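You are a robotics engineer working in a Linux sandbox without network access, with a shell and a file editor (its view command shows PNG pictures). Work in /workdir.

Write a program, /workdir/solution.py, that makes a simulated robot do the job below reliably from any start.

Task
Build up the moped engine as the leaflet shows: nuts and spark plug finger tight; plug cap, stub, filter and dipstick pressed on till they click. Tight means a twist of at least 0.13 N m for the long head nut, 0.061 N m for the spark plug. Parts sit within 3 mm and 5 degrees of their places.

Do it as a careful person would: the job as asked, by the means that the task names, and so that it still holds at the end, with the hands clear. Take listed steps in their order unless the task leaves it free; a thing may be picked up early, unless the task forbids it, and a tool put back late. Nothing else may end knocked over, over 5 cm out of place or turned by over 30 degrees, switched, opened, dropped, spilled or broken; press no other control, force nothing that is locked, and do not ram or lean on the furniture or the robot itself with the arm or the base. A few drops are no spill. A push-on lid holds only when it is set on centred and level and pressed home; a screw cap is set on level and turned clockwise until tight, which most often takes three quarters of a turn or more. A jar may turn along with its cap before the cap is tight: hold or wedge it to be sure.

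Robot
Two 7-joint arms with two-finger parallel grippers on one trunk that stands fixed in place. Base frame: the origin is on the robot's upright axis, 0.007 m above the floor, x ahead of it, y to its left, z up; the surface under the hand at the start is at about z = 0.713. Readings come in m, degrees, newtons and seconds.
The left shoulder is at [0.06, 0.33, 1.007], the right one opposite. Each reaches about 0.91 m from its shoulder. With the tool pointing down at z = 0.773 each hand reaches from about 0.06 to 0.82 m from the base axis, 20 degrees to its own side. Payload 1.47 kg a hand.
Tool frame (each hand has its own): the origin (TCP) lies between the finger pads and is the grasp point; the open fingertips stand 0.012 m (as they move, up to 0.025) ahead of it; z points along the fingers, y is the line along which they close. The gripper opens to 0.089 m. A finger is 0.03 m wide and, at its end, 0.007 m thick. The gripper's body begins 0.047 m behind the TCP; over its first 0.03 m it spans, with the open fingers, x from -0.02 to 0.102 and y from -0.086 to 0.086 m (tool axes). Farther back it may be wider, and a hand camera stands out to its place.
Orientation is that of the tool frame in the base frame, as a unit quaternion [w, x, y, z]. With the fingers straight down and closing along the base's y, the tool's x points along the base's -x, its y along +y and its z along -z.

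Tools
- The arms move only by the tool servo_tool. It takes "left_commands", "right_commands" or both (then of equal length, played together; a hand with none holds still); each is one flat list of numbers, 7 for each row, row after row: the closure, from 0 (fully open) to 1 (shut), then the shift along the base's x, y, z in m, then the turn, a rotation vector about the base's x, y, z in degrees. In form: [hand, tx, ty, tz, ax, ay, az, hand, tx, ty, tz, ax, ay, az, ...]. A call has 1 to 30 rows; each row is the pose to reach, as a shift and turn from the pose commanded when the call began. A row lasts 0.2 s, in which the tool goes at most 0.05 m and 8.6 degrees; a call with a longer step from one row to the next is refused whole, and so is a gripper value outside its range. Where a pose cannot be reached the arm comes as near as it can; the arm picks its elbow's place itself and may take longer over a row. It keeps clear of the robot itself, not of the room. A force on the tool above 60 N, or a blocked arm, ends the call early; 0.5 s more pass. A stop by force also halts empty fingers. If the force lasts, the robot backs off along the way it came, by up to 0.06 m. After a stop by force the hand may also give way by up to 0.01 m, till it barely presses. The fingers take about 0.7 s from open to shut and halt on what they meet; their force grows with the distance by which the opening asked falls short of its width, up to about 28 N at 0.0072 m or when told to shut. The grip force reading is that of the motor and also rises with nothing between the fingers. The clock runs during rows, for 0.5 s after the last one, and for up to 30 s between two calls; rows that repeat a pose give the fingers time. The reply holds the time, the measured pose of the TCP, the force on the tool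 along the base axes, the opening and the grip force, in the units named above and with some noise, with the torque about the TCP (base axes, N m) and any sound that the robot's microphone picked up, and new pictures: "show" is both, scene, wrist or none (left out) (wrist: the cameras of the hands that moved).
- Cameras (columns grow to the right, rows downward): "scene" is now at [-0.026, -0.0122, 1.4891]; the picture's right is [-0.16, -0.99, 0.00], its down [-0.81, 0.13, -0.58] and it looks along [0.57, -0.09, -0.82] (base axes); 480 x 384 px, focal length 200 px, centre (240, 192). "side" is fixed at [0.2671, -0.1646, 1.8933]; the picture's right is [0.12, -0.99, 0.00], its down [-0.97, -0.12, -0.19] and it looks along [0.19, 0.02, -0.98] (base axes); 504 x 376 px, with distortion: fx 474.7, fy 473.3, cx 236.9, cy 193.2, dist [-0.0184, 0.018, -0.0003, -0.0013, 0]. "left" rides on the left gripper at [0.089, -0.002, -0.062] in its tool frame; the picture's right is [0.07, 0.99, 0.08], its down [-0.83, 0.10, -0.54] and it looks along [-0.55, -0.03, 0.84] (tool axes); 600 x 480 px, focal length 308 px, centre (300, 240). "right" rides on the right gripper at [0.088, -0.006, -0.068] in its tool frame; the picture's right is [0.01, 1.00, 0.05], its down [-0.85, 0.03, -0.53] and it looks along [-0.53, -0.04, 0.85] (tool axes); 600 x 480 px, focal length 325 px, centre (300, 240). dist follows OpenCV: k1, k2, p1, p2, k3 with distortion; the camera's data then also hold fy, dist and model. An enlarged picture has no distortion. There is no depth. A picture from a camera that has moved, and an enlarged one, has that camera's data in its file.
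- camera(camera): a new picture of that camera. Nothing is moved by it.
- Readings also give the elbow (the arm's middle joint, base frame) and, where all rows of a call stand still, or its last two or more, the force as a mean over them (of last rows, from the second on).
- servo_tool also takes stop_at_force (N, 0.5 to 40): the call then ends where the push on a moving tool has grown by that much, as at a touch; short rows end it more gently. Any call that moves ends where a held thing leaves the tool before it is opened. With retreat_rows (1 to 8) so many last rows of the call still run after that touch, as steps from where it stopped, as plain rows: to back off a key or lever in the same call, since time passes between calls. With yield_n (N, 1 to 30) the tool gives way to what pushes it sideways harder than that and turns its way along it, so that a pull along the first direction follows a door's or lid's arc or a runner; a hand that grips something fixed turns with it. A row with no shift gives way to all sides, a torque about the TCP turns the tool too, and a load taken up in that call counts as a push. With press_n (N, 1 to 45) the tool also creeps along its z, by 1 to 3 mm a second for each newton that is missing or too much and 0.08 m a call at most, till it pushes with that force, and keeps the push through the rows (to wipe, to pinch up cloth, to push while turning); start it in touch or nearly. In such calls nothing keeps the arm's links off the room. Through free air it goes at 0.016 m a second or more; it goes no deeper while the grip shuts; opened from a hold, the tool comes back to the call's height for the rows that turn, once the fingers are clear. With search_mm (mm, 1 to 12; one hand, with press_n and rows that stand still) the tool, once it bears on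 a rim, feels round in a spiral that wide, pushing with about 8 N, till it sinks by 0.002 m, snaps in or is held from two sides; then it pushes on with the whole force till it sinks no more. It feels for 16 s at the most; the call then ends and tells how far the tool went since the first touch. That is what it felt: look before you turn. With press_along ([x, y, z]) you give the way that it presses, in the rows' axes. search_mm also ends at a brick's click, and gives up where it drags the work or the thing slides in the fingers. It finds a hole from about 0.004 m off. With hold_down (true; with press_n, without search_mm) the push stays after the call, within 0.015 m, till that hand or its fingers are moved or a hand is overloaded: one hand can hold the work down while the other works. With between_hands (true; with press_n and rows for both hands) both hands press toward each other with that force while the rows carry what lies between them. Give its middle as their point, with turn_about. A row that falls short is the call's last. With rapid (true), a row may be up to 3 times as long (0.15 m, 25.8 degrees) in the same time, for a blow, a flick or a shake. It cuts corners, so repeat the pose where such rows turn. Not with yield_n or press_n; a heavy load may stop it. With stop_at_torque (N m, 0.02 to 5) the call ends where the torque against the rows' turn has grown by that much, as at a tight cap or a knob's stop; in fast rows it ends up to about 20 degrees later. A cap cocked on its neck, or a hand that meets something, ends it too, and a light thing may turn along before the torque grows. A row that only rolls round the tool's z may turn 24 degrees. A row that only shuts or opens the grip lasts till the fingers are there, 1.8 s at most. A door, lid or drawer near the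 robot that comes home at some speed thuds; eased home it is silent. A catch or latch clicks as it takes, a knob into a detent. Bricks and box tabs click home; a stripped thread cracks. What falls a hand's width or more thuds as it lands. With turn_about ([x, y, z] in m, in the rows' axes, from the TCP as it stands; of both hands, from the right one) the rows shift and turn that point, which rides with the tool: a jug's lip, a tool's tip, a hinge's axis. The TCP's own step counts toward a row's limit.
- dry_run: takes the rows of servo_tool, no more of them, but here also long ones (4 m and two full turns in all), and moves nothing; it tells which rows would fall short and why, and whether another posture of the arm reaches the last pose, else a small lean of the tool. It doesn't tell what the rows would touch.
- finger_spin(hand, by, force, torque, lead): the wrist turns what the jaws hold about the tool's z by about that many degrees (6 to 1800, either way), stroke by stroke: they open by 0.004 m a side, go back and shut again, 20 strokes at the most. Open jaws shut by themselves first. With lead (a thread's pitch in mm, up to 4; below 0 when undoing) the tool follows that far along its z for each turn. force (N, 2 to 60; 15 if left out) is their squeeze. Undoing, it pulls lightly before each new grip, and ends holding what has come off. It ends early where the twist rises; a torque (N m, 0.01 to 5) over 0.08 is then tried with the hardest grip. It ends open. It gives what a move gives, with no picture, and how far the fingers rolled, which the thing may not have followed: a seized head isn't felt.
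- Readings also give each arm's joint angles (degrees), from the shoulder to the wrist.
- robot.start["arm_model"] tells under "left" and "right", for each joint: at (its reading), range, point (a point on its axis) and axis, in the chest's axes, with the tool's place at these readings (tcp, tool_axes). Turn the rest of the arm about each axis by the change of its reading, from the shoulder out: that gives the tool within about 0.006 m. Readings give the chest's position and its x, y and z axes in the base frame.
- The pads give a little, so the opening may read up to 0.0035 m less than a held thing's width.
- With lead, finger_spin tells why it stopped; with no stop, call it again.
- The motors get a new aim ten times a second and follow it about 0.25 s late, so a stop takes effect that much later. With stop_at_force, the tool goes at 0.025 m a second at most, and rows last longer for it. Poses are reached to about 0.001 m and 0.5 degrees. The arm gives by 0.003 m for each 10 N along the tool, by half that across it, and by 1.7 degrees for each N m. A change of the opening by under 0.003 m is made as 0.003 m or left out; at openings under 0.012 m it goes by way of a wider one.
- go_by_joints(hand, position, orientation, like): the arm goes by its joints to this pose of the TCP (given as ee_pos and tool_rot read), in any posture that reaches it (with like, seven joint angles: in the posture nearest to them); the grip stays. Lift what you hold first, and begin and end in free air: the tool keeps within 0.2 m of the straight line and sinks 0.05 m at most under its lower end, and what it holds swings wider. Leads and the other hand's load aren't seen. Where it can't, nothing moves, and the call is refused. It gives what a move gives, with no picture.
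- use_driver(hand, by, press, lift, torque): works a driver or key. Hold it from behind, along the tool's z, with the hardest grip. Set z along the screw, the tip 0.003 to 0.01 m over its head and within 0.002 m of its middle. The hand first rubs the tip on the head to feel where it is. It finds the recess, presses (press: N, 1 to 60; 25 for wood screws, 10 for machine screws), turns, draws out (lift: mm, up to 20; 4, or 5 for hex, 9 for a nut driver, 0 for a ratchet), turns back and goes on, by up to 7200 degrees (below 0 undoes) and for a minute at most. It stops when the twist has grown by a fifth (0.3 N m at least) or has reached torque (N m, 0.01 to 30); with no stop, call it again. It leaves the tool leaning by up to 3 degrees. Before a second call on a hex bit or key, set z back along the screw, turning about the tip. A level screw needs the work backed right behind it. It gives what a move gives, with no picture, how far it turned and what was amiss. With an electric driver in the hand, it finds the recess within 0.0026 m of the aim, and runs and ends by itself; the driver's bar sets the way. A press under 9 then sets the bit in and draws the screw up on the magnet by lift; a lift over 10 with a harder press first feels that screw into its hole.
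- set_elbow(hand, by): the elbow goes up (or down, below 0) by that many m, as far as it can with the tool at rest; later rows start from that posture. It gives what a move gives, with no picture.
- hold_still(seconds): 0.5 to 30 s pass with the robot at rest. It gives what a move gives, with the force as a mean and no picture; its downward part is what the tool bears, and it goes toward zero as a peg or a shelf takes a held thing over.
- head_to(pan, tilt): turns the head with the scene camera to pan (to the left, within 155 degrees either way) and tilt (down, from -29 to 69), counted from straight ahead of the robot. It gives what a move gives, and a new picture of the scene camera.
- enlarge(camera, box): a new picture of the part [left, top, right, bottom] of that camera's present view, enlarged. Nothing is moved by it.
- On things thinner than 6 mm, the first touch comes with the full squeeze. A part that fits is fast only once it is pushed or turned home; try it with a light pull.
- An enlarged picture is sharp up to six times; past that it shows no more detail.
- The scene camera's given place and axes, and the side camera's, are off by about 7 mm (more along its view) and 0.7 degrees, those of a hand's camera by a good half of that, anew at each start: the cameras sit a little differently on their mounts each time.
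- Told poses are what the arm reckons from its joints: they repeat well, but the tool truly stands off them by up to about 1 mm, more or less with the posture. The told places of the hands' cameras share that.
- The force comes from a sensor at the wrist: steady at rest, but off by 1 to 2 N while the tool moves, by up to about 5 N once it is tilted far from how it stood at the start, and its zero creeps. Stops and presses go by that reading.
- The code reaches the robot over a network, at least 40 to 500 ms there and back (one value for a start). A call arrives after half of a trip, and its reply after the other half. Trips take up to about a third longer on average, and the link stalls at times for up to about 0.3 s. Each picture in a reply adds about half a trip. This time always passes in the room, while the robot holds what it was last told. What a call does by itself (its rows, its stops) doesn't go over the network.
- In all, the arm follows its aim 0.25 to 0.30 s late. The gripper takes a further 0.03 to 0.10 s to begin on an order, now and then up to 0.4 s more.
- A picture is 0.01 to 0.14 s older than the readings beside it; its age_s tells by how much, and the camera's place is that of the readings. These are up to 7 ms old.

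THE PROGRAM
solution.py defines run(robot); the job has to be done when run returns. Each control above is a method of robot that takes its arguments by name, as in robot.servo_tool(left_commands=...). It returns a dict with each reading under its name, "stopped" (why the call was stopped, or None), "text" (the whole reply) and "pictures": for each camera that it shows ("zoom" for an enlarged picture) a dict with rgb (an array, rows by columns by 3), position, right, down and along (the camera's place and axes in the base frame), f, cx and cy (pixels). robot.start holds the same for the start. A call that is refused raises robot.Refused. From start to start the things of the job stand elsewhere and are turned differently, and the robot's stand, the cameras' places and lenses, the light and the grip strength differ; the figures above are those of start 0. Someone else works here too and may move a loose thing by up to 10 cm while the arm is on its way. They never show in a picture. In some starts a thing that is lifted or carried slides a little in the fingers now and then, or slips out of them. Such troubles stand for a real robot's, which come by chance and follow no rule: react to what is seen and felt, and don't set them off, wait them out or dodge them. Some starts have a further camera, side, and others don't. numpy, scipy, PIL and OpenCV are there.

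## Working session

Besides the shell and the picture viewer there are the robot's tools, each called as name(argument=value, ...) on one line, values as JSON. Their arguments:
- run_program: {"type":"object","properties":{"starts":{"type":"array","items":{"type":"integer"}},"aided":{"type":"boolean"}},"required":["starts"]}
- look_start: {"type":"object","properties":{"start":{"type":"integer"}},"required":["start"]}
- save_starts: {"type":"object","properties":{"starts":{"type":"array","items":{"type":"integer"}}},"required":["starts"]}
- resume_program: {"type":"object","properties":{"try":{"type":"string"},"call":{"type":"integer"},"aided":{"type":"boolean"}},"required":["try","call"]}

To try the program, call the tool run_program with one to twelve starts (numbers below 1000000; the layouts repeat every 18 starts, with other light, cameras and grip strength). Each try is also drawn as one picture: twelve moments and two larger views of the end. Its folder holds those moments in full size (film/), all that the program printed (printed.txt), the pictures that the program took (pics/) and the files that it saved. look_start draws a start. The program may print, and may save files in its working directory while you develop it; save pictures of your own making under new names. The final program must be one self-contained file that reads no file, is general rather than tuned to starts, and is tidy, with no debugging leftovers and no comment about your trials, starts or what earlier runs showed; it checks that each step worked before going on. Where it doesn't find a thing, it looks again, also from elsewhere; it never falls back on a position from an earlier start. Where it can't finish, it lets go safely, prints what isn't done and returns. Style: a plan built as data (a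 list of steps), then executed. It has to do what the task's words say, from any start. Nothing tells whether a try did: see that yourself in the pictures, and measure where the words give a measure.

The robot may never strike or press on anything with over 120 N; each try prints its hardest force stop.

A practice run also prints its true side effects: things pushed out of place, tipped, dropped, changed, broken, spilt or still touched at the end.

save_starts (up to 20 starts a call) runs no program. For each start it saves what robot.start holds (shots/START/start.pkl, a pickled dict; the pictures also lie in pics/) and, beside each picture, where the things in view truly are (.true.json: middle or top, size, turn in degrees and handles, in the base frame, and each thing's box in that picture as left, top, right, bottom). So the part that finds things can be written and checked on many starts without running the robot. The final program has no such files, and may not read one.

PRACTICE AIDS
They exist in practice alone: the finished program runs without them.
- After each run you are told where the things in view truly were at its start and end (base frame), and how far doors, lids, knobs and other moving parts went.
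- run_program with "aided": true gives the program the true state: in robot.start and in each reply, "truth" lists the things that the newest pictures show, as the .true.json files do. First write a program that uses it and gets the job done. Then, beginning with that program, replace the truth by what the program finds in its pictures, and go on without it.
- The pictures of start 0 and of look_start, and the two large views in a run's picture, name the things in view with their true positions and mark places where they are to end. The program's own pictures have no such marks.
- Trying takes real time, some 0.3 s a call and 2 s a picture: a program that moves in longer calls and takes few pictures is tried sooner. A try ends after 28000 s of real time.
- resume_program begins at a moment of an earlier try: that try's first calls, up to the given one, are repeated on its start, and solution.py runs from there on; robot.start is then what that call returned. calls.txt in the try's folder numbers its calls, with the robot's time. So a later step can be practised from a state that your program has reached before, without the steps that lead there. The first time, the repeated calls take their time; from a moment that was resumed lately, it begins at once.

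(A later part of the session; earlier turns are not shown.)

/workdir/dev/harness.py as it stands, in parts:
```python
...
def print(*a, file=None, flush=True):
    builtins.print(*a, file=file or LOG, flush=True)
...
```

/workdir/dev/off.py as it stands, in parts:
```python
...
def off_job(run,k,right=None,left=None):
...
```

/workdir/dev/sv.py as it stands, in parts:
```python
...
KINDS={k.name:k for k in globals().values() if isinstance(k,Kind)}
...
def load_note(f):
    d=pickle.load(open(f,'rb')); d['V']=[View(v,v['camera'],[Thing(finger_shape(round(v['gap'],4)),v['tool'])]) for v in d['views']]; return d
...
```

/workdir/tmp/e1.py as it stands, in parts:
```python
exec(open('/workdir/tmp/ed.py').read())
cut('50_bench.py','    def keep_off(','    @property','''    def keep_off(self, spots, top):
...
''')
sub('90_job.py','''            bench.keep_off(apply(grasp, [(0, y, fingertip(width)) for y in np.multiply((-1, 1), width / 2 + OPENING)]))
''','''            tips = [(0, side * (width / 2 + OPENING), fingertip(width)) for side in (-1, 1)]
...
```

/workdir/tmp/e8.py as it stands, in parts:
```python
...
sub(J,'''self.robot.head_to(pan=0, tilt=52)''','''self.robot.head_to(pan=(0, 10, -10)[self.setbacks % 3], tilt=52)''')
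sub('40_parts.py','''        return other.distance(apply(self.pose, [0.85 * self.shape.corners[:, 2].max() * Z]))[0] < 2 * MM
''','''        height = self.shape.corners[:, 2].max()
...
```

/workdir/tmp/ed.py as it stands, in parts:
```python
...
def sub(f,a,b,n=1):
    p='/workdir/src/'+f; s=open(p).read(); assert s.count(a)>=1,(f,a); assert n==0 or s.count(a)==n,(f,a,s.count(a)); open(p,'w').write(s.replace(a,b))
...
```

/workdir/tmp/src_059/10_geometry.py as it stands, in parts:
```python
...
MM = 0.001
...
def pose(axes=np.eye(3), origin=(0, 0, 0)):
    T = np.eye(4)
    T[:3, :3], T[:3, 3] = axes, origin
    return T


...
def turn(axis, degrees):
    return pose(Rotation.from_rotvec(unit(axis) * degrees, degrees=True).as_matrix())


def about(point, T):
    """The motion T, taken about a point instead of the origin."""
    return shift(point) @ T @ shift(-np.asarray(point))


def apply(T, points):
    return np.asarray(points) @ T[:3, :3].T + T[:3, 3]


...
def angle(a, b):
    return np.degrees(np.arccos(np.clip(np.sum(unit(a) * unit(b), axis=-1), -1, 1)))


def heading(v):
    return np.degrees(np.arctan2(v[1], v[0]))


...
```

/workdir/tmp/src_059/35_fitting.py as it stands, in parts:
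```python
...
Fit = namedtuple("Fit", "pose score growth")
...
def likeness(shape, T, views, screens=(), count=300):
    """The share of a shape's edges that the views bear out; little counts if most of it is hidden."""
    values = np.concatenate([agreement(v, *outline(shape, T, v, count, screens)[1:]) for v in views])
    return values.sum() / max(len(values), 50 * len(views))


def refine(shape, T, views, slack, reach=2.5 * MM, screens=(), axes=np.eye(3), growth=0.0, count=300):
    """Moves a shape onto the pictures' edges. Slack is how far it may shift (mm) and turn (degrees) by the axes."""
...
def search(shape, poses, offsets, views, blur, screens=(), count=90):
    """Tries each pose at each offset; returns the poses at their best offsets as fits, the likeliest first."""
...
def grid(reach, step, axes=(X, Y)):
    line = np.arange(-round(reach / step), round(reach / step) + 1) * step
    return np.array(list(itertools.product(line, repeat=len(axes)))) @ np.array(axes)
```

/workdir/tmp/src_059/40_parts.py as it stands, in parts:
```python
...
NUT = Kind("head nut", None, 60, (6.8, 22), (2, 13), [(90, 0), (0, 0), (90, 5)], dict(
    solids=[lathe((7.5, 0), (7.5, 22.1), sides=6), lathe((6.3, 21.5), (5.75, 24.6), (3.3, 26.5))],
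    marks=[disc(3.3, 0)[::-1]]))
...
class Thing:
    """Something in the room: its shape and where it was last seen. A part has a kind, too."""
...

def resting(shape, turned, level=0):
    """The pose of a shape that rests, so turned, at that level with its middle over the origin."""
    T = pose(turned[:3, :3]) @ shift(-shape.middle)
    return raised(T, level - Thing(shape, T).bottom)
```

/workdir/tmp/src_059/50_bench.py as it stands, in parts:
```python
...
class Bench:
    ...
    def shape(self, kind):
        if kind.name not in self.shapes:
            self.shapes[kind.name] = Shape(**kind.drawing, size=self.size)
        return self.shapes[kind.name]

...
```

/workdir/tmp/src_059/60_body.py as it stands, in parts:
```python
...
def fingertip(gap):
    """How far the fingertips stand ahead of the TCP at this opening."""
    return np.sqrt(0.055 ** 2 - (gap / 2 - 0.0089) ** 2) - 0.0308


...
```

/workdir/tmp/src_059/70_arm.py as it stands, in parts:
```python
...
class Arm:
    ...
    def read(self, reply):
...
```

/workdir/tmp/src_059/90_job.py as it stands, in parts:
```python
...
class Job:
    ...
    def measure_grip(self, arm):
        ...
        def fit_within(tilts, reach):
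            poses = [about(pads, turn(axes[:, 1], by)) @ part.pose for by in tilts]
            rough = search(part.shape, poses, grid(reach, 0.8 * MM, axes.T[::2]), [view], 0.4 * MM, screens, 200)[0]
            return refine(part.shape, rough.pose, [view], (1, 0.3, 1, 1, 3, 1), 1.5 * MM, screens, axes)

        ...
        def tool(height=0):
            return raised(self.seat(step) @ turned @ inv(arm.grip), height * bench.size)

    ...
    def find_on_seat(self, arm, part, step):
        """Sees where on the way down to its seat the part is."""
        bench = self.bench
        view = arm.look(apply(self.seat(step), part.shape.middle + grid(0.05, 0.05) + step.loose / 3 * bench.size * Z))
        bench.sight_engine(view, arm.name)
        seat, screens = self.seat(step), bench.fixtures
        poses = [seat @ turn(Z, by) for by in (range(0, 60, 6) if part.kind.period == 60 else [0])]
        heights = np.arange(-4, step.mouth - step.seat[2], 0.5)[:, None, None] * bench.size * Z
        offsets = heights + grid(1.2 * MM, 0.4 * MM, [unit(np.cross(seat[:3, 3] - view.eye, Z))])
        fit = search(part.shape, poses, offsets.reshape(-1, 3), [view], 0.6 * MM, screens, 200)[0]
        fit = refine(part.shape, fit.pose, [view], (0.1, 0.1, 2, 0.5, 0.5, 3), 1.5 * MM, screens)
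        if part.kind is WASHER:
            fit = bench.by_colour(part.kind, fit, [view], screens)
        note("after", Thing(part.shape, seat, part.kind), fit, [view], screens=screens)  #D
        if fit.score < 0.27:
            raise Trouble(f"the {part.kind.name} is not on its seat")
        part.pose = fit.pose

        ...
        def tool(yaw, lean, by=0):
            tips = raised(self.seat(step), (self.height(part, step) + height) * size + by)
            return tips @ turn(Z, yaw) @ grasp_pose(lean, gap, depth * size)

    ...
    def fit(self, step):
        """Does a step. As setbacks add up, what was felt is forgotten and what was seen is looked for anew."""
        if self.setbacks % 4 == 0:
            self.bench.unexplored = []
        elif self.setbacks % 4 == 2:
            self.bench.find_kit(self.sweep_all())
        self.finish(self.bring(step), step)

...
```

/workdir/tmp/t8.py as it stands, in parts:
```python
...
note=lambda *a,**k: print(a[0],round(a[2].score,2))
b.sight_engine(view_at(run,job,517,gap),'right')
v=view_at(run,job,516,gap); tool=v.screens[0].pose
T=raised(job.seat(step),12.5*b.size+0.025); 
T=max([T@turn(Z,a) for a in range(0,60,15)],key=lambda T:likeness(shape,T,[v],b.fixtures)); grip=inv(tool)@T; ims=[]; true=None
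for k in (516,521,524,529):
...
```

View /workdir/tmp/a.png

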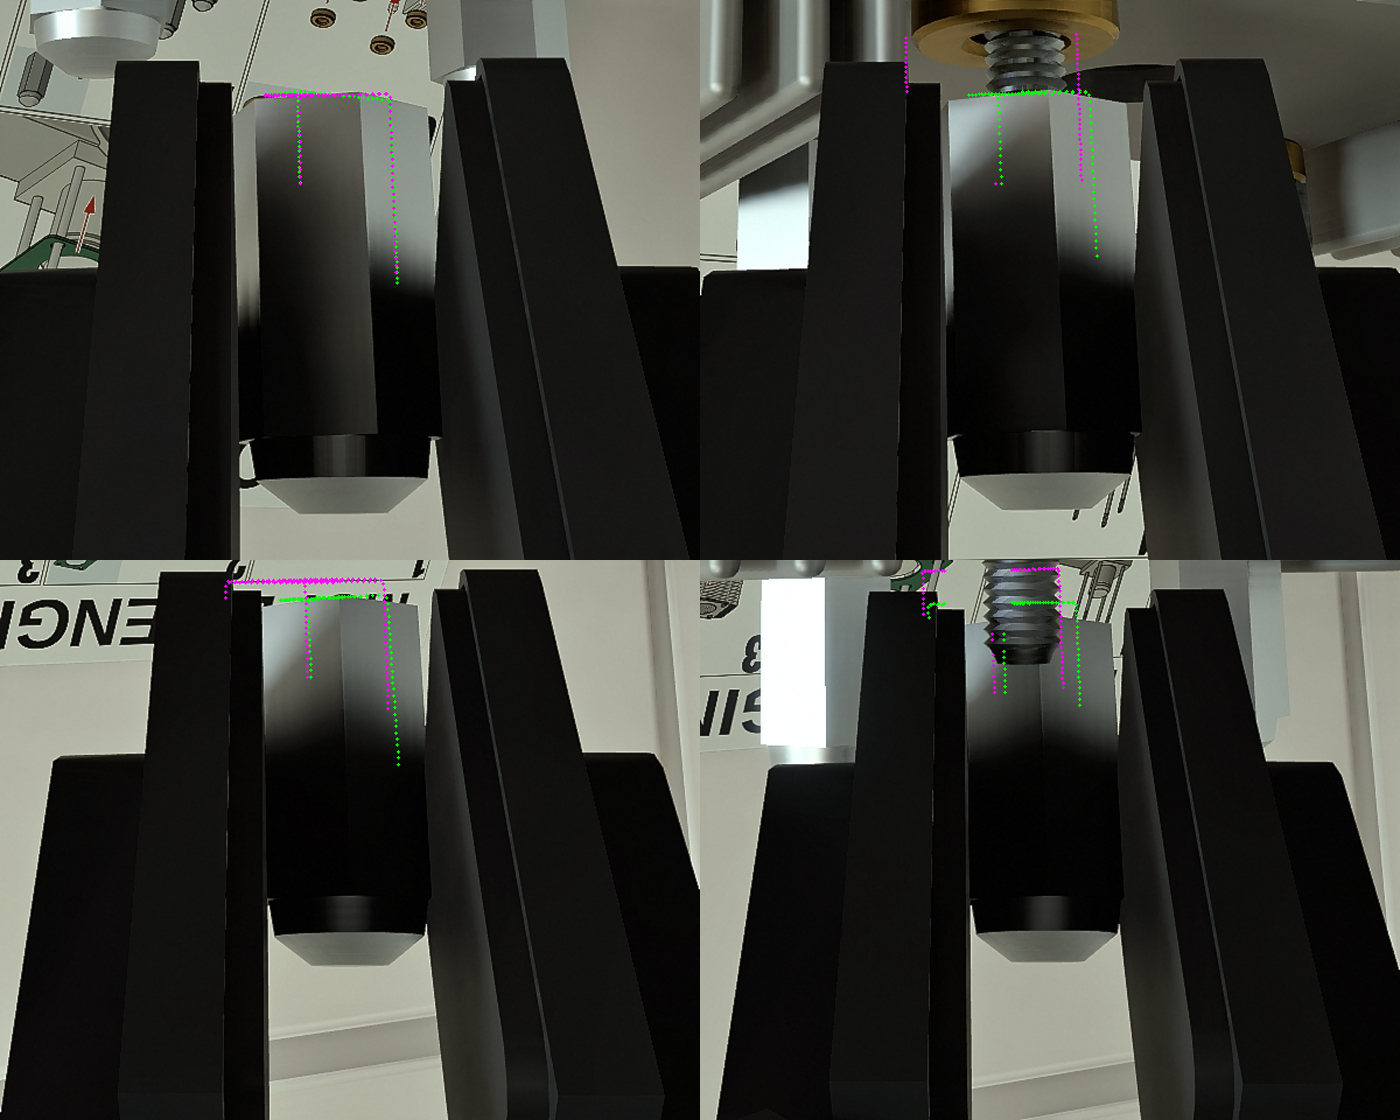

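```bash
cd /workdir && python - <<'E'
s=open('/workdir/tmp/t8.py').read()
s=s.replace("T=max([T@turn(Z,a) for a in range(0,60,15)],key=lambda T:likeness(shape,T,[v],b.fixtures)); grip=inv(tool)@T;","T=min([T@turn(Z,a) for a in range(0,360,1)],key=lambda T:angle(T[:3,1],tool[:3,1]))@turn(Z,float(sys.argv[1])); grip=inv(tool)@T; grip[1,3]-=apply(grip,16*b.size*Z)[1];")
open('/workdir/tmp/t8.py','w').write(s)
E
export OMP_NUM_THREADS=1; python tmp/t8.py 30;  python tmp/t8.py 0; grep -n "def lathe" -A12 src/20_shapes.py; grep -h gripped runs/054_start12[1-3]/log.txt | awk '{print $2}' | tr '\n' ' '
```

```text
engine 0.36
516 lean 38 [(np.float64(0.03), array([-0.6, -0.1,  0.1]), array([-0.,  1.,  0.])), (np.float64(0.03), array([-2.4,  0.1,  2. ]), array([-0.,  1.,  0.])), (np.float64(0.27), array([ 4.4,  0.1, -4.6]), array([-1., 12.,  1.]))] [  8.9 -13.5  38.5]
   first grip here 0.03 [  8.9 -13.5  38.5]
521 lean 37 [(np.float64(-0.02), array([ 0.1, -0.2, -0.5]), array([-0., -2.,  0.])), (np.float64(0.02), array([-3.7, -0.1, -4.2]), array([-0.,  0.,  0.])), (np.float64(0.27), array([ 0.5, -0.8, -7.2]), array([ 1., 12., -2.]))] [  6.7 -13.4   6.7]
   first grip here -0.02 [  6.7 -13.4   6.7]
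524 lean 51 [(np.float64(0.0), array([0.8, 0.2, 0. ]), array([ 1.,  1., -1.])), (np.float64(0.06), array([ 4.5,  0.2, -1.8]), array([ 1.,  5., -1.])), (np.float64(0.31), array([ 5.1,  0.2, -1.5]), array([ 1., 13., -0.]))] [16.2 -5.9 39.4]
   first grip here 0.0 [16.2 -5.9 39.4]
529 lean 52 [(np.float64(0.05), array([-0.1,  0.6, -0. ]), array([ 0., -1.,  1.])), (np.float64(0.08), array([2. , 0.6, 4.2]), array([-0., -0.,  1.])), (np.float64(0.3), array([1. , 0.8, 7.1]), array([ 2., 14.,  0.]))] [21.1 -3.1 11.8]
   first grip here 0.05 [21.1 -3.1 11.8]
engine 0.36
516 lean 38 [(np.float64(0.31), array([-0.3, -0.9, -0.4]), array([-3., -1.,  1.])), (np.float64(0.27), array([ 4.6, -0.2,  1.5]), array([-2., -1.,  1.])), (np.float64(0.4), array([ 5.2, -0.6, -5.2]), array([-3., 13.,  1.]))] [  8.9 -13.5  38.5]
   first grip here 0.54 [  0.4 -18.9  39.7]
521 lean 37 [(np.float64(0.25), array([-0. ,  0.3, -0.1]), array([-0., -1.,  1.])), (np.float64(0.43), array([-2.9, -0.3, -3.9]), array([-0., -1.,  0.])), (np.float64(0.4), array([ 1.6, -0. , -8.8]), array([-0., -1.,  0.]))] [ -2.1 -18.3   8. ]
   first grip here 0.25 [ -2.1 -18.3   8. ]
524 lean 51 [(np.float64(0.14), array([1.5, 0.6, 0.4]), array([ 1., -1., -0.])), (np.float64(0.42), array([-4.6, -0.3, -2.2]), array([-0., -4., -0.])), (np.float64(0.42), array([-4.6, -0.3, -2.2]), array([-0., -4., -0.]))] [  6.4 -11.3  43.1]
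   first grip here 0.11 [  7.3 -10.8  38.3]
529 lean 52 [(np.float64(0.31), array([-1.3, -0. ,  1. ]), array([-1., -3.,  0.])), (np.float64(0.34), array([-2.2, -0.1,  1.5]), array([-1., -5., -0.])), (np.float64(0.34), array([-2.2, -0.1,  1.5]), array([-1., -5., -0.]))] [13.  -7.3 20.4]
   first grip here 0.09 [12.2 -7.9 10.6]
15:def lathe(*profile, sides=32, at=(0, 0)):
16-    """A solid is a stack of convex outlines; this one is turned from (radius, height) pairs."""
17-    return np.array([disc(r, z, sides, at) for r, z in profile])
18-
19-
20-def block(length, width, low, high, corner=0, at=(0, 0)):
21-    return np.array([slab(length, width, z, corner, at) for z in (low, high)])
22-
23-
24-def beyond_corner(a, b):
25-    return np.hypot(np.maximum(a, 0), np.maximum(b, 0)) + np.minimum(np.maximum(a, b), 0)
26-
27-
58.0 60.1 58.0 60.1 15.0 15.0 14.5 15.2 26.4 15.0 15.0 15.0 2.8 15.0 15.0 15.0 11.9 11.9 20.2 35.2 21.2 43.0 58.0 60.0 58.0 60.0 14.4 14.8 15.1 14.4 15.1 15.1 15.1 15.1 15.1 15.1 15.1 11.8 11.8 20.3 35.7 20.9 43.6 57.8 59.8 59.8 57.8 59.8 15.7 14.6 15.4 15.4 14.9 14.9 14.9 14.9 14.9 11.8 20.4 35.5 21.0 43.3 
```

View /workdir/tmp/a.png

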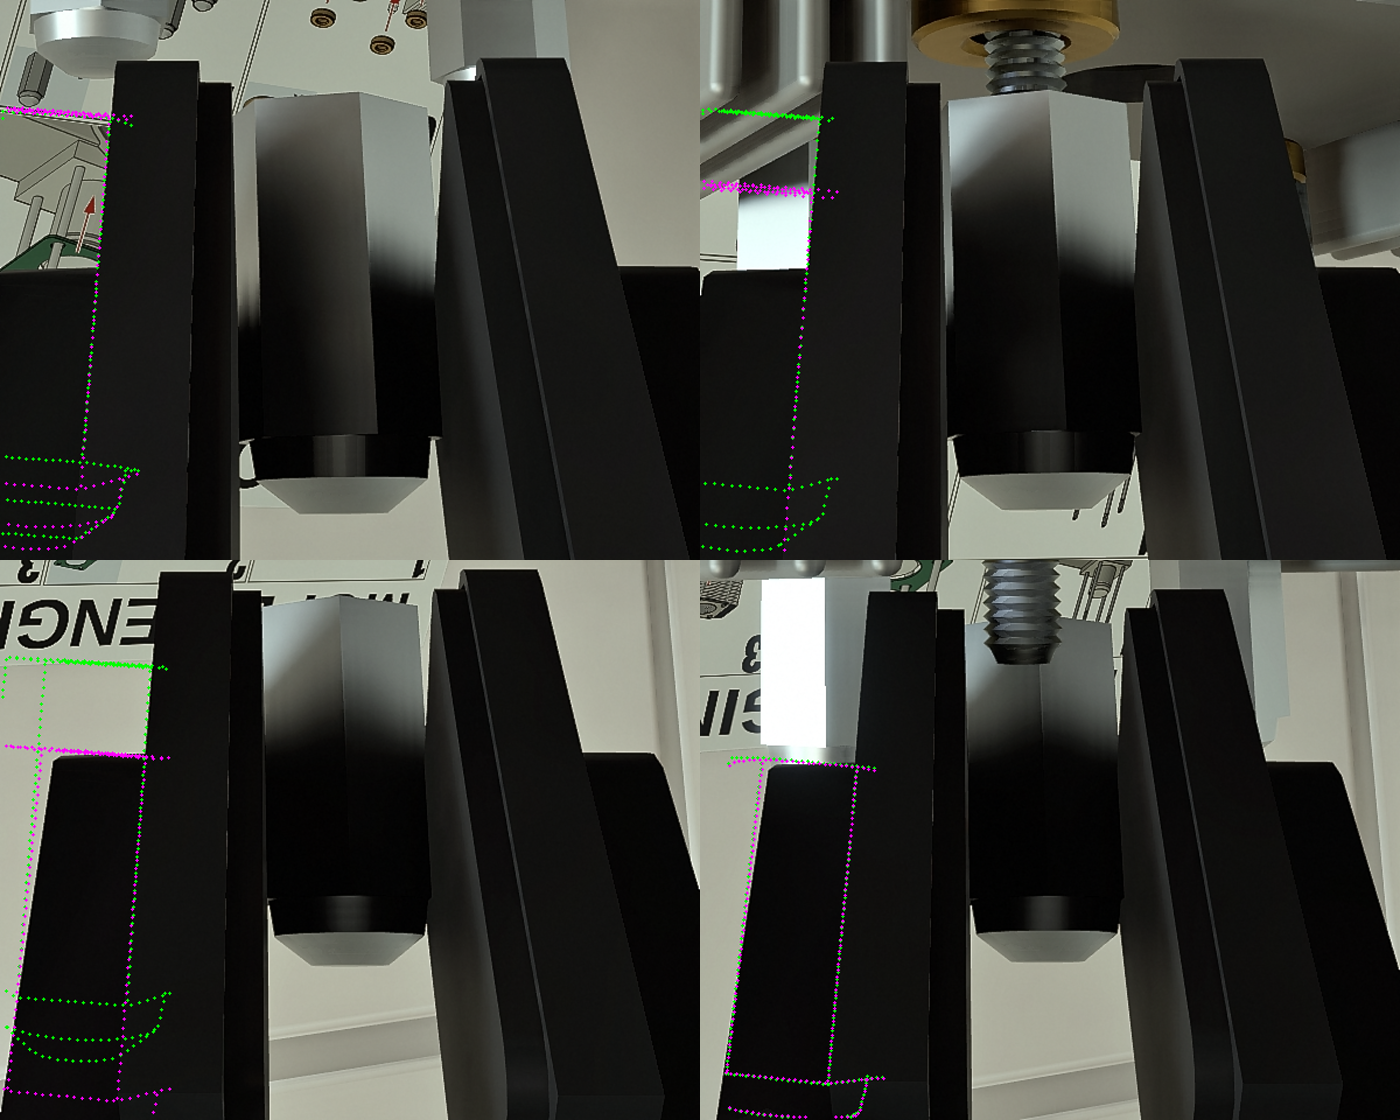

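```bash
cd /workdir && sed -i "s/,gap)/,gap,'left')/g; s/,'right')/,'left')/" tmp/t8.py && export OMP_NUM_THREADS=1; python tmp/t8.py 30;  python tmp/t8.py 0; sed -n 1,14p src/20_shapes.py; sed -n 27,140p src/20_shapes.py
```

```text
engine 0.48
516 lean 36 [(np.float64(0.49), array([-0.8,  0.1,  1. ]), array([ 1., -1., -1.])), (np.float64(0.41), array([ 1.7,  0. , -0.7]), array([ 0.,  1., -0.])), (np.float64(0.29), array([ 6.3, -0.3, -5.5]), array([-1., 13.,  1.]))] [ 0.3 -0.4 37.1]
   first grip here 0.47 [ 1.5  0.2 36.7]
521 lean 35 [(np.float64(0.57), array([-0.7,  0.4,  0.8]), array([ 2., -0.,  4.])), (np.float64(0.55), array([-0.3,  0.4,  0.5]), array([ 3., -0.,  5.])), (np.float64(0.36), array([ 7.7,  0.3, -4.9]), array([1., 8., 2.]))] [-0.2  0.7  5.1]
   first grip here 0.57 [-0.2  0.7  5.1]
524 lean 49 [(np.float64(0.68), array([-0.2, -0.2,  0.3]), array([-2., -0., -3.])), (np.float64(0.69), array([-0.3, -0.2,  0.4]), array([-2., -0., -3.])), (np.float64(0.43), array([-7. ,  0.1, -7.4]), array([ -1., -13.,  -3.]))] [10.7  9.6 37.8]
   first grip here 0.74 [10.   8.6 37.8]
529 lean 50 [(np.float64(0.7), array([-0.1,  0.1,  0.1]), array([-1., -0., -1.])), (np.float64(0.7), array([-0.1,  0.1,  0.1]), array([-1., -0., -1.])), (np.float64(0.7), array([-0.1,  0.1,  0.1]), array([-1., -0., -1.]))] [16.1 12.7 10.3]
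   first grip here 0.7 [15.  11.5 10.2]
engine 0.48
516 lean 36 [(np.float64(0.53), array([-1. , -0.8,  1.2]), array([-1., -1., -3.])), (np.float64(0.55), array([-1.3, -0.8,  1.5]), array([-1., -1., -3.])), (np.float64(0.55), array([-1.3, -0.8,  1.5]), array([-1., -1., -3.]))] [ 0.3 -0.4 37.1]
   first grip here 0.6 [ 2.3 -0.3 36.7]
521 lean 35 [(np.float64(0.27), array([-0.4, -0.4,  0.6]), array([-1., -0., -2.])), (np.float64(0.25), array([ 0.5, -0.4, -0.1]), array([-1.,  0., -2.])), (np.float64(0.26), array([ 7.8, -0.5, -4.7]), array([-2., 10., -1.]))] [0.6 0.2 5.1]
   first grip here 0.27 [0.6 0.2 5.1]
524 lean 49 [(np.float64(0.22), array([ 0.8,  0.3, -0.3]), array([-0., -0., -2.])), (np.float64(0.24), array([ 5. , -0.2, -3.5]), array([-1.,  1., -2.])), (np.float64(0.33), array([ 8.2, -0.4, -5.4]), array([-1., 14., -1.]))] [10.7  8.  37.9]
   first grip here 0.22 [10.7  8.  37.9]
529 lean 50 [(np.float64(0.21), array([ 1.4, -0.3, -0.7]), array([-1., -0., -3.])), (np.float64(0.29), array([ 3.1, -0.4, -2. ]), array([-2.,  0., -3.])), (np.float64(0.21), array([-4. , -0.4, -7.4]), array([-2., 18., -2.]))] [15.7 11.  10.3]
   first grip here 0.21 [15.7 11.  10.3]
# ---------------------------------------------------------------- shapes

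def disc(radius, z, sides=32, at=(0, 0)):
    a = (np.arange(sides) + 0.5) * 2 * np.pi / sides
    return np.c_[at[0] + radius * np.cos(a), at[1] + radius * np.sin(a), np.full(sides, z)]


def slab(length, width, z, corner=0, at=(0, 0)):
    """Outline of a rectangle with rounded corners."""
    ring = disc(1, z, 20 if corner else 4)
    ring[:, :2] = at + corner * ring[:, :2] + np.sign(ring[:, :2]) * (length / 2 - corner, width / 2 - corner)
    return ring



class Shape:
    """Solids whose edges show, bulk that only hides and blocks, and flat marks such as the mouths of holes.

    A shape of which other edges show once it has tipped over has a second drawing for that, which may have a third.
    """

    def __init__(self, solids=(), bulk=(), marks=(), tipped=None, size=1.0):
        self.tipped = Shape(**tipped, size=size) if tipped else self
        solids, bulk, marks = ([size * s for s in group] for group in (solids, bulk, marks))
        edges = [e for s in solids for e in self.solid_edges(s)] + [self.mark_edges(m) for m in marks]
        edges = np.concatenate([np.stack(e, -2).reshape(-1, 4, 3) for e in edges] + [np.zeros((0, 4, 3))])
        self.tail, self.head, self.one_side, self.other_side = edges.transpose(1, 0, 2)
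        bend = angle(self.one_side, self.other_side)
        self.is_mark = np.arange(len(edges)) >= len(edges) - sum(map(len, marks))
        self.is_crease = (bend > 38) | self.is_mark
        self.pieces = [s[i:i + 2] for s in solids + bulk for i in range(len(s) - 1)
                       if norm(s[i].mean(0) - s[i + 1].mean(0)) > 1e-5]
        self.corners = np.concatenate([p.reshape(-1, 3) for p in self.pieces])
        self.middle = (self.corners.min(0) + self.corners.max(0)) / 2
        self.radius = norm(self.corners - self.middle, axis=1).max()

    @staticmethod
    def faces(solid):
        """Outward normals of the bottom, of each band of sides, and of the top."""
        ahead = np.roll(solid, -1, 1) - solid
        up = np.broadcast_to(unit(np.cross(solid[0], ahead[0]).sum(0)), solid[:1].shape)
        return np.concatenate([-up, unit(np.cross(ahead[:-1], np.diff(solid, axis=0))), up])

    def solid_edges(self, solid):
        faces = self.faces(solid)
        return [(solid, np.roll(solid, -1, 1), faces[:-1], faces[1:]),
                (solid[:-1], solid[1:], np.roll(faces[1:-1], 1, 1), faces[1:-1])]

    def mark_edges(self, ring):
        up = self.faces(ring[None])[-1]
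        return ring, np.roll(ring, -1, 0), up, up

    @cached_property
    def planes(self):
        normals, offsets = [], []
        for piece in self.pieces:
            bottom, sides, top = self.faces(piece)
            normals.append(np.r_[bottom[:1], sides, top[:1]])
            offsets.append(np.sum(normals[-1] * np.r_[piece[0, :1], piece[0], piece[1, :1]], 1))
        return np.concatenate(normals), np.concatenate(offsets), np.cumsum([0] + [len(n) for n in normals[:-1]])

    @cached_property
    def boxes(self):
        """Each piece wrapped in a box with rounded corners: its centre, axes, half sizes and corner radius."""
        boxes = []
        for piece in self.pieces:
            across, up = unit(piece[0, 0] - piece[0, -1]), unit(piece[1].mean(0) - piece[0].mean(0))
            centre, axes = piece.mean((0, 1)), np.c_[np.cross(across, up), across, up]
            extent = abs((piece.reshape(-1, 3) - centre) @ axes)
            corner = (extent.max(0)[:2].sum() - extent[:, :2].sum(1).max()) / (2 - np.sqrt(2))
            boxes.append((centre, axes, extent.max(0), corner))
        return boxes

    def distance(self, points):
        least = np.full(len(points), np.inf)
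        for centre, axes, half, corner in self.boxes:
            x, y, z = (abs((points - centre) @ axes) - half).T
            least = np.minimum(least, beyond_corner(beyond_corner(x + corner, y + corner) - corner, z))
        return least

    def hides(self, points, eye, margin=-0.12 * MM):
        """Which of the points lie in or behind the shape, grown by the margin, as seen from the eye."""
        hidden = norm(np.cross(self.middle - eye, unit(points - eye)), axis=1) < self.radius + margin
        if not hidden.any():
            return hidden
        normals, offsets, firsts = self.planes
        outside = points[hidden] @ normals.T - offsets - margin
        rate = (eye - points[hidden]) @ normals.T
        crossing = -outside / np.where(abs(rate) < 1e-12, 1e-12, rate)
        enters = np.maximum.reduceat(np.where(rate < 0, crossing, 0), firsts, axis=1)
        leaves = np.minimum.reduceat(np.where(rate >= 0, crossing, 1), firsts, axis=1)
        hidden[hidden] = (np.maximum(enters, 0) < leaves).any(1)
        return hidden

    def contour(self, eye, count):
        """Evenly spread points on the edges that show from the eye: the points and their edges' directions."""
        sight = eye - self.tail
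        one, other = np.sum(self.one_side * sight, 1) > 0, np.sum(self.other_side * sight, 1) > 0
        span = self.head - self.tail
        length = norm(np.cross(span, unit(sight)), axis=1) * ((one != other) | (one & self.is_crease))
        length *= 1 + self.is_mark
        ends = np.cumsum(length + 1e-15)
        along = (np.arange(count) + 0.5) / count * ends[-1]
        edge = np.searchsorted(ends, along)
        points = self.head[edge] - span[edge] * ((ends[edge] - along) / (length[edge] + 1e-15))[:, None]
        seen = ~self.hides(points, eye)
        return points[seen], unit(span[edge[seen]])
```

View /workdir/tmp/a.png

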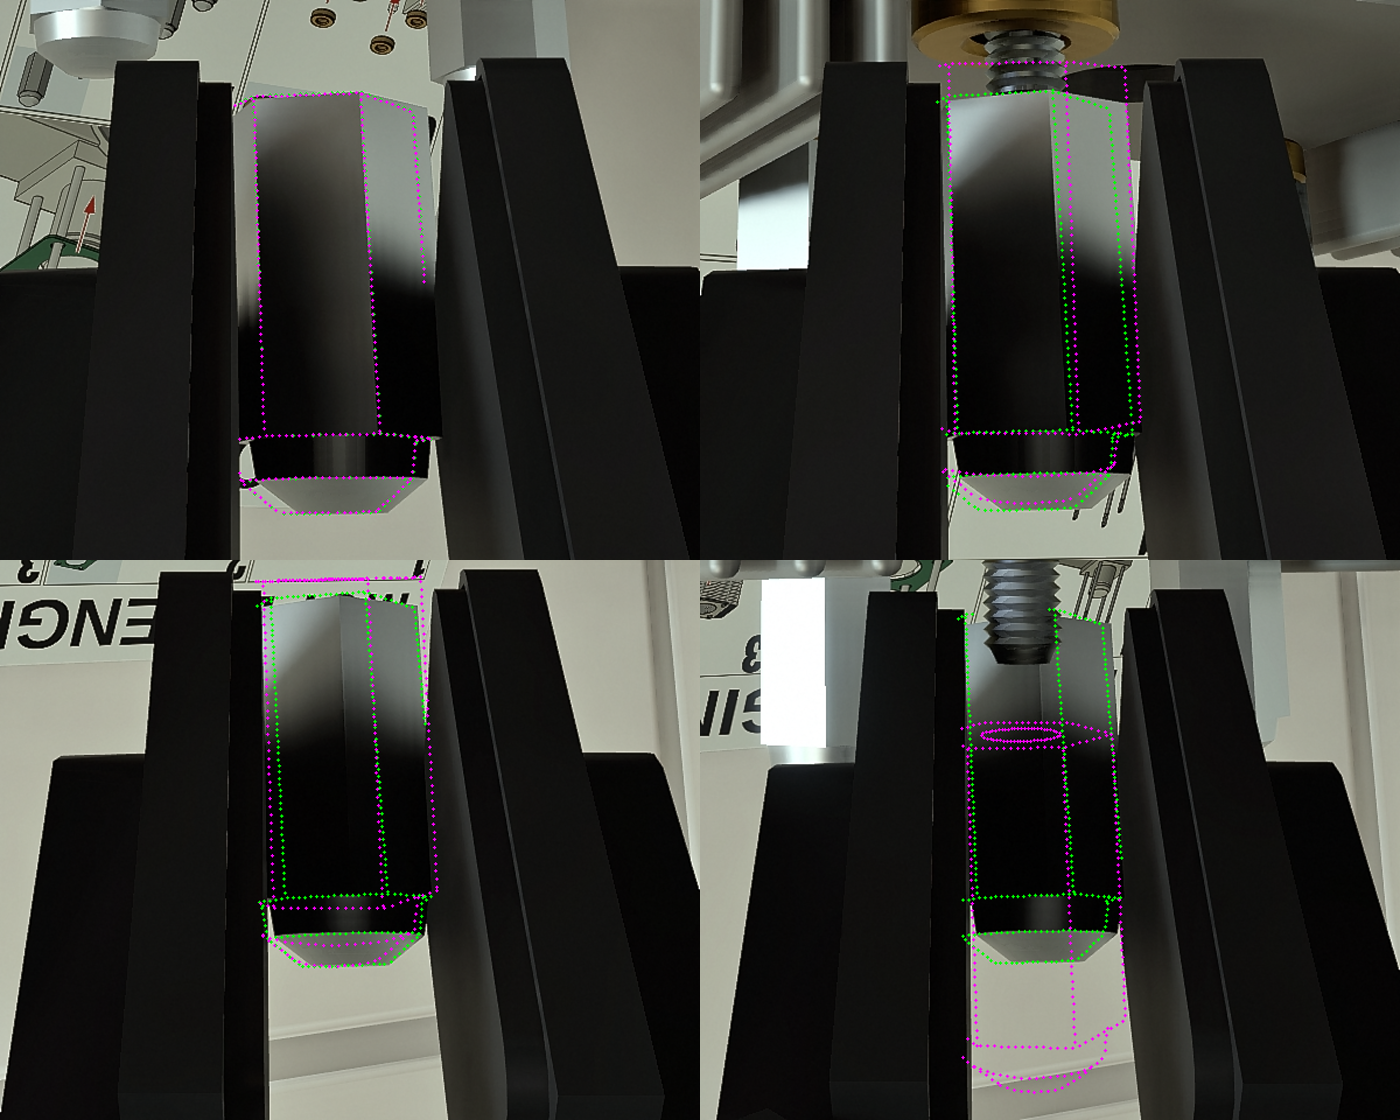

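```bash
cd /workdir && python - <<'E'
exec(open('/workdir/tmp/ed.py').read())
sub('90_job.py',"""            poses = [about(pads, turn(axes[:, 1], by)) @ part.pose for by in tilts]
""","""            poses = [about(pads, turn(axes[:, 1], by)) @ part.pose @ roll for by in tilts for roll in rolls(part.kind)]
""")
sub('90_job.py',"""        poses = [seat @ turn(Z, by) for by in (range(0, 60, 6) if part.kind.period == 60 else [0])]
""","""        poses = [seat @ roll for roll in rolls(part.kind)]
""")
sub('40_parts.py',"""def resting(shape""",'''def rolls(kind):
    """The turns about its own axis that such a part may take in the fingers or on its seat, if they show."""
    return [turn(Z, by) for by in (range(-30, 30, 3) if kind is NUT else [0])]


def resting(shape''')
E
cat > tmp/t9.py <<'E'
exec(open('/workdir/dev/sv.py').read())
for run in sys.argv[1:]:
    job=off_job(run,0); b=job.bench; shape=b.shape(NUT); prev=None
    for f in sorted(glob.glob(f'/workdir/runs/{run}/n*grip.pkl')):
        d=load_note(f)
        if d['kind']!='head nut': continue
        view=d['V'][0]; tool=d['frame']; axes=tool[:3,:3]; P=d['pose']; gap=d['views'][0]['gap']
        b.engine.pose=d['engine']; screens=[b.engine,b.leaflet]+[Thing(b.shape(KINDS[n]),T) for n,T in d['mounted']]
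        pads=apply(tool,(fingertip(gap)-5*MM)*Z)
        def fit_within(tilts, reach):
            poses = [about(pads, turn(axes[:, 1], by)) @ P @ r for by in tilts for r in rolls(NUT)]
            rough = search(shape, poses, grid(reach, 0.8 * MM, axes.T[::2]), [view], 0.4 * MM, screens, 200)[0]
            return refine(shape, rough.pose, [view], (1, 0.3, 1, 1, 3, 1), 1.5 * MM, screens, axes)
        fits = [fit_within([0], 0), fit_within([0], 4 * MM), fit_within(range(-21, 22, 3), 10 * MM)]
        k=np.argmax([fit.score - doubt for fit, doubt in zip(fits, (0, 0.03, 0.07))]); fit=fits[k]; old=Fit(*d['fit'])
        def s(f): return f"{f.score:.2f} {((f.pose-P)[:3,3]@axes/MM).round(1)} t{angle(f.pose[:3,2],P[:3,2]):.0f} r{heading((inv(P)@f.pose)[:,0]):.0f}"
        print(run[-3:],os.path.basename(f)[:5],'old',s(old),'| new',k,s(fit),flush=True)
E
export OMP_NUM_THREADS=1; (python tmp/t9.py 054_start121 054_start122 054_start123 054_start125 > tmp/o1.txt & python tmp/t9.py 054_start126 054_start127 054_start128 054_start130 > tmp/o2.txt; wait); cat tmp/o1.txt tmp/o2.txt | tr -s ' '
```

```text
121 n0290 old 0.88 [ 0.6 0. -0.2] t0 r0 | new 0 0.88 [ 0.6 0. -0.2] t0 r-0
121 n0292 old 0.85 [ 0.6 -0.7 -1.3] t0 r-0 | new 0 0.85 [ 0.6 -0.7 -1.3] t0 r-0
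121 n0312 old 0.79 [ 0.5 0.6 -0.1] t1 r0 | new 1 0.74 [ 0.8 0.5 -0.4] t1 r-1
121 n0317 old 0.79 [-0.1 0. 0.1] t0 r-0 | new 0 0.79 [-0.1 0. 0.1] t0 r-0
121 n0344 old 0.80 [-0.4 1. -0.5] t1 r-0 | new 0 0.72 [-0.4 0.9 -0.5] t1 r-3
121 n0347 old 0.84 [ 0.2 -0.3 0. ] t0 r0 | new 0 0.84 [ 0.1 -0.3 0. ] t0 r1
121 n0365 old 0.80 [-0. 0.6 -0.5] t1 r-1 | new 0 0.49 [ 0.2 0.1 -0.5] t2 r28
121 n0370 old 0.78 [ 0.4 0.2 -0.3] t1 r-0 | new 0 0.72 [ 0.5 0. -0.3] t1 r-2
121 n0435 old 0.88 [ 0.1 0.4 -0.1] t0 r1 | new 0 0.85 [ 0. 0.2 -0. ] t1 r2
121 n0437 old 0.83 [-0.1 0.1 0.1] t0 r-0 | new 0 0.82 [-0.1 0.1 0.1] t0 r-0
121 n0462 old 0.77 [0.8 1.1 0.2] t0 r0 | new 1 0.65 [1. 0.5 0. ] t0 r-5
121 n0467 old 0.75 [ 0. 0.3 -2.1] t0 r-0 | new 1 0.77 [-0.2 0.2 -1.9] t0 r-1
121 n0497 old 0.75 [-0.5 0.4 0.7] t0 r-1 | new 0 0.76 [-0.6 0.3 0.8] t1 r-2
121 n0502 old 0.64 [-0.5 0.4 0.4] t1 r2 | new 0 0.64 [-0.5 0.4 0.4] t1 r2
122 n0282 old 0.71 [-0.1 0.1 -0.3] t0 r0 | new 0 0.71 [-0.1 0.1 -0.3] t0 r0
122 n0284 old 0.79 [ 0.3 -0. -0. ] t0 r0 | new 0 0.79 [ 0.3 -0. -0. ] t0 r0
122 n0305 old 0.78 [1.2 1.1 0.7] t1 r-0 | new 1 0.62 [1.5 0.8 0.4] t0 r-2
122 n0310 old 0.85 [-0.1 0.1 0.3] t0 r0 | new 0 0.85 [-0.1 0.1 0.3] t0 r0
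122 n0338 old 0.82 [ 0.4 -0. 0. ] t0 r-0 | new 0 0.82 [ 0.4 -0. 0. ] t0 r-0
122 n0340 old 0.83 [-0.1 -0.3 -0.1] t0 r-0 | new 0 0.82 [-0.1 -0.2 -0.1] t0 r-1
122 n0359 old 0.78 [-0. -0.6 0.8] t2 r-0 | new 0 0.78 [-0. -0.6 0.8] t2 r-0
122 n0364 old 0.79 [-0.1 -0.1 -0.3] t0 r0 | new 0 0.79 [-0.1 -0.1 -0.3] t0 r0
122 n0392 old 0.94 [ 0.7 -0.2 -0.8] t0 r0 | new 0 0.94 [ 0.7 -0.2 -0.8] t0 r0
122 n0395 old 0.94 [ 0. -0.1 -0.3] t0 r0 | new 0 0.94 [ 0. -0.1 -0.3] t0 r0
122 n0413 old 0.84 [0.2 0.5 0.4] t1 r-0 | new 0 0.82 [0.2 0.4 0.4] t1 r-1
122 n0418 old 0.70 [ 0.6 -0.2 -0.3] t0 r1 | new 0 0.70 [ 0.6 -0.2 -0.3] t0 r1
122 n0448 old 0.74 [-0.1 0.5 0. ] t1 r-0 | new 0 0.63 [-0.2 0.3 0.1] t1 r-2
122 n0453 old 0.69 [ 0.2 -0. -0.2] t0 r1 | new 0 0.69 [ 0.2 -0. -0.2] t0 r1
123 n0315 old 0.65 [ 0.3 1.1 -0.1] t1 r-3 | new 0 0.63 [ 0.6 0.5 -0.3] t1 r-9
123 n0320 old 0.68 [-0.3 -0. 0.1] t1 r-1 | new 0 0.68 [-0.3 -0. 0.1] t1 r-1
123 n0349 old 0.77 [ 0.5 0.1 -0.7] t0 r0 | new 0 0.77 [ 0.5 0.1 -0.7] t0 r0
123 n0352 old 0.84 [ 0. 0.4 -0.3] t0 r0 | new 0 0.83 [ 0. 0.4 -0.3] t0 r-1
123 n0370 old 0.61 [-0.1 -0.2 -0.6] t2 r3 | new 0 0.65 [-0.3 0.1 -0.5] t2 r5
123 n0375 old 0.63 [-0.1 0.3 0.6] t0 r2 | new 0 0.63 [-0.1 0.3 0.6] t0 r2
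123 n0404 old 0.75 [0.3 0.1 0.3] t0 r0 | new 0 0.75 [0.3 0.1 0.3] t0 r0
123 n0409 old 0.16 [-3.4 -0.1 -3.4] t0 r0 | new 1 0.13 [-3.4 -0.1 -3.3] t0 r-15
123 n0439 old 0.71 [0.2 0.6 0.2] t0 r-0 | new 0 0.62 [0.3 0.4 0.1] t0 r-2
123 n0444 old 0.72 [-0. -0.1 0.6] t0 r0 | new 0 0.72 [-0. -0.1 0.6] t0 r0
125 n0311 old 0.88 [-0.1 -0.1 0.6] t0 r-1 | new 0 0.88 [-0.1 -0.1 0.6] t0 r-1
125 n0314 old 0.89 [0.2 0. 0. ] t0 r-1 | new 0 0.89 [0.2 0. 0. ] t0 r-1
125 n0344 old 0.72 [-0.2 -0.9 -0.3] t0 r5 | new 0 0.74 [-0.2 -0.3 -0.3] t0 r10
125 n0349 old 0.67 [-0. 0. 0.2] t0 r2 | new 0 0.74 [-0. 0.2 0.1] t0 r4
125 n0378 old 0.90 [-0. 0.5 1. ] t0 r-0 | new 0 0.88 [-0. 0.5 1. ] t0 r-2
125 n0383 old 0.91 [ 0.3 -0.1 -0.6] t0 r0 | new 0 0.91 [ 0.3 -0.1 -0.6] t0 r0
125 n0401 old 0.82 [-0.2 0.3 -0.5] t0 r-0 | new 1 0.80 [ 0.1 0.2 -0.7] t1 r-2
125 n0406 old 0.84 [-0.3 -0.1 0.2] t0 r0 | new 0 0.84 [-0.3 -0.1 0.2] t0 r0
125 n0434 old 0.87 [0.6 0. 0.1] t0 r-0 | new 0 0.88 [0.6 0.1 0.1] t0 r-0
125 n0437 old 0.87 [ 0.6 0.2 -0.4] t0 r-0 | new 0 0.87 [ 0.6 0.2 -0.4] t0 r-0
125 n0457 old 0.55 [-1. 0.6 0.8] t2 r-6 | new 0 0.72 [-1. 0.2 0.7] t2 r-9
125 n0462 old 0.71 [ 0.3 -0.1 0.2] t0 r-4 | new 0 0.74 [ 0.3 -0.2 0.2] t0 r-5
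125 n0561 old 0.79 [0.3 0.1 0.6] t0 r0 | new 0 0.79 [0.3 0.1 0.6] t0 r0
125 n0565 old 0.80 [ 0.7 -0.1 -0.7] t1 r-7 | new 0 0.89 [ 0.8 -0.2 -0.8] t0 r-9
125 n0588 old 0.74 [-0.3 -0.3 0.6] t1 r-1 | new 0 0.74 [-0.3 -0.3 0.6] t0 r-1
125 n0593 old 0.75 [ 0.2 -0.1 -0.1] t0 r-0 | new 0 0.75 [ 0.2 -0.1 -0.1] t0 r-0
126 n0297 old 0.89 [ 0.2 0.2 -0.3] t0 r-0 | new 0 0.89 [ 0.2 0.2 -0.3] t0 r-0
126 n0480 old 0.62 [0.4 0.3 0.2] t0 r-0 | new 0 0.59 [0.3 0.2 0.2] t0 r-1
126 n0485 old 0.71 [0.2 0.2 0.3] t1 r-1 | new 0 0.70 [0.1 0.1 0.4] t0 r-2
126 n0518 old 0.37 [-0.4 -1.1 0.1] t2 r3 | new 0 0.79 [-0.4 0.1 0.1] t2 r14
126 n0523 old 0.33 [ 0. -0.2 0.4] t1 r2 | new 0 0.42 [-0. 0.1 0.4] t0 r5
126 n0550 old 0.85 [0.4 0.3 0. ] t0 r-0 | new 0 0.87 [0.4 0.3 0. ] t1 r-1
126 n0553 old 0.87 [ 0.1 -0.3 -0.3] t0 r-0 | new 0 0.87 [ 0.1 -0.3 -0.3] t0 r1
126 n0575 old 0.70 [0.3 0.1 0.2] t0 r-0 | new 0 0.70 [0.3 0.1 0.2] t0 r-0
126 n0580 old 0.72 [-0.1 -0.1 -0.3] t0 r0 | new 0 0.72 [-0.1 -0.1 -0.3] t0 r0
127 n0299 old 0.91 [ 0.3 -0.2 -0. ] t0 r0 | new 0 0.91 [ 0.3 -0.2 -0. ] t0 r0
127 n0302 old 0.84 [ 0. -0.1 -0. ] t0 r-0 | new 0 0.84 [ 0. -0.1 -0. ] t0 r-0
127 n0320 old 0.80 [-0. -0.2 1.3] t0 r1 | new 0 0.80 [-0.1 -0.1 1.4] t0 r1
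127 n0325 old 0.83 [0.3 0.1 0.3] t0 r0 | new 0 0.83 [0.3 0.1 0.3] t0 r0
127 n0353 old 0.92 [-0.4 -0.1 -0.2] t1 r-0 | new 0 0.92 [-0.4 -0.1 -0.2] t1 r-0
127 n0356 old 0.88 [-0.9 0.3 0.4] t0 r0 | new 0 0.87 [-0.9 0.3 0.4] t0 r1
127 n0375 old 0.78 [0. 0.2 0.4] t1 r0 | new 0 0.78 [0. 0.2 0.4] t1 r0
127 n0380 old 0.78 [-0. 0.1 0. ] t0 r-0 | new 0 0.78 [-0. 0.1 0. ] t0 r-0
127 n0408 old 0.86 [ 0.5 -0.5 0.2] t0 r0 | new 1 0.85 [ 0.4 -0.4 0.2] t0 r-0
127 n0412 old 0.86 [ 0.3 0.5 -0.5] t0 r0 | new 0 0.86 [ 0.3 0.5 -0.5] t0 r1
127 n0430 old 0.79 [0.1 0.1 0.5] t0 r0 | new 0 0.79 [0.1 0.1 0.5] t0 r0
127 n0435 old 0.79 [ 0.6 0.1 -0.2] t1 r0 | new 0 0.79 [ 0.6 0.1 -0.2] t1 r0
127 n0468 old 0.86 [0. 0.1 0.7] t1 r0 | new 0 0.86 [0. 0.1 0.7] t1 r0
127 n0473 old 0.86 [ 0.8 -0.3 -0.4] t1 r0 | new 0 0.84 [ 0.8 -0.1 -0.5] t1 r1
128 n0372 old 0.57 [-0. -0.9 -0.1] t1 r4 | new 0 0.80 [ 0.1 -0.1 -0.1] t0 r11
128 n0377 old 0.69 [-0.1 0.2 -0.4] t0 r3 | new 0 0.69 [-0.1 0.2 -0.4] t0 r3
128 n0406 old 0.83 [ 0.4 0.2 -0.9] t0 r-0 | new 0 0.82 [ 0.4 0.2 -0.9] t0 r-1
128 n0409 old 0.88 [0.3 0.1 0.2] t1 r-2 | new 0 0.88 [0.4 0.1 0.2] t0 r-2
128 n0427 old 0.66 [-0.2 0. -0. ] t0 r-0 | new 0 0.66 [-0.2 0. -0. ] t0 r-0
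128 n0432 old 0.75 [ 0.1 0. -0.3] t0 r-1 | new 0 0.75 [ 0.1 0. -0.3] t0 r-1
128 n0461 old 0.39 [ 5.5 -0.2 7.1] t14 r0 | new 2 0.43 [7.2 0.2 9.3] t21 r-32
128 n0580 old 0.75 [-0.3 0.4 -0.2] t1 r-3 | new 0 0.83 [-0.3 -0. -0.2] t1 r-6
128 n0585 old 0.74 [ 0.1 -0.1 0.2] t0 r-2 | new 0 0.74 [ 0.1 -0.1 0.2] t0 r-2
128 n0614 old 0.74 [ 0.2 -0.2 -0.5] t1 r-0 | new 0 0.74 [ 0.2 -0.2 -0.5] t1 r-0
128 n0619 old 0.73 [ 0.2 -0. -0.2] t0 r-0 | new 0 0.73 [ 0.2 -0. -0.2] t0 r-0
130 n0302 old 0.82 [ 0.8 -0.5 -0.8] t0 r0 | new 0 0.70 [ 0.8 -0.3 -0.7] t0 r2
130 n0307 old 0.87 [0.3 0.2 0.1] t1 r-0 | new 0 0.71 [0.3 0.2 0.2] t1 r-12
130 n0336 old 0.84 [ 0.3 -0. 0.2] t0 r-0 | new 0 0.84 [ 0.3 -0. 0.2] t0 r-0
130 n0339 old 0.72 [-0.3 0.5 -2.1] t8 r4 | new 0 0.77 [-0.2 0.2 -2.2] t8 r7
130 n0358 old 0.65 [ 0.8 0.1 -0.6] t1 r0 | new 0 0.66 [ 0.8 0.1 -0.6] t1 r0
130 n0363 old 0.67 [ 0.3 -0. -0.1] t0 r0 | new 0 0.67 [ 0.3 -0. -0.1] t0 r0
130 n0414 old 0.84 [ 0.6 -0.2 -0.8] t0 r-0 | new 0 0.84 [ 0.6 -0.2 -0.8] t0 r-0
130 n0417 old 0.90 [ 0.1 -0.3 -0. ] t0 r-0 | new 0 0.90 [ 0.1 -0.3 -0. ] t0 r-0
130 n0440 old 0.71 [ 0.6 -0. -0.4] t0 r-3 | new 0 0.76 [ 0.7 -0.1 -0.5] t0 r-4
130 n0445 old 0.72 [ 0.1 -0.1 0.1] t0 r-1 | new 0 0.72 [ 0.1 -0.1 0.1] t0 r-1
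130 n0480 old 0.65 [ 0.4 0.2 -0.4] t1 r0 | new 0 0.65 [ 0.4 0.2 -0.4] t1 r0
130 n0485 old 0.76 [-0.5 -0.2 0.3] t0 r0 | new 0 0.73 [-0.5 -0. 0.3] t0 r1
```

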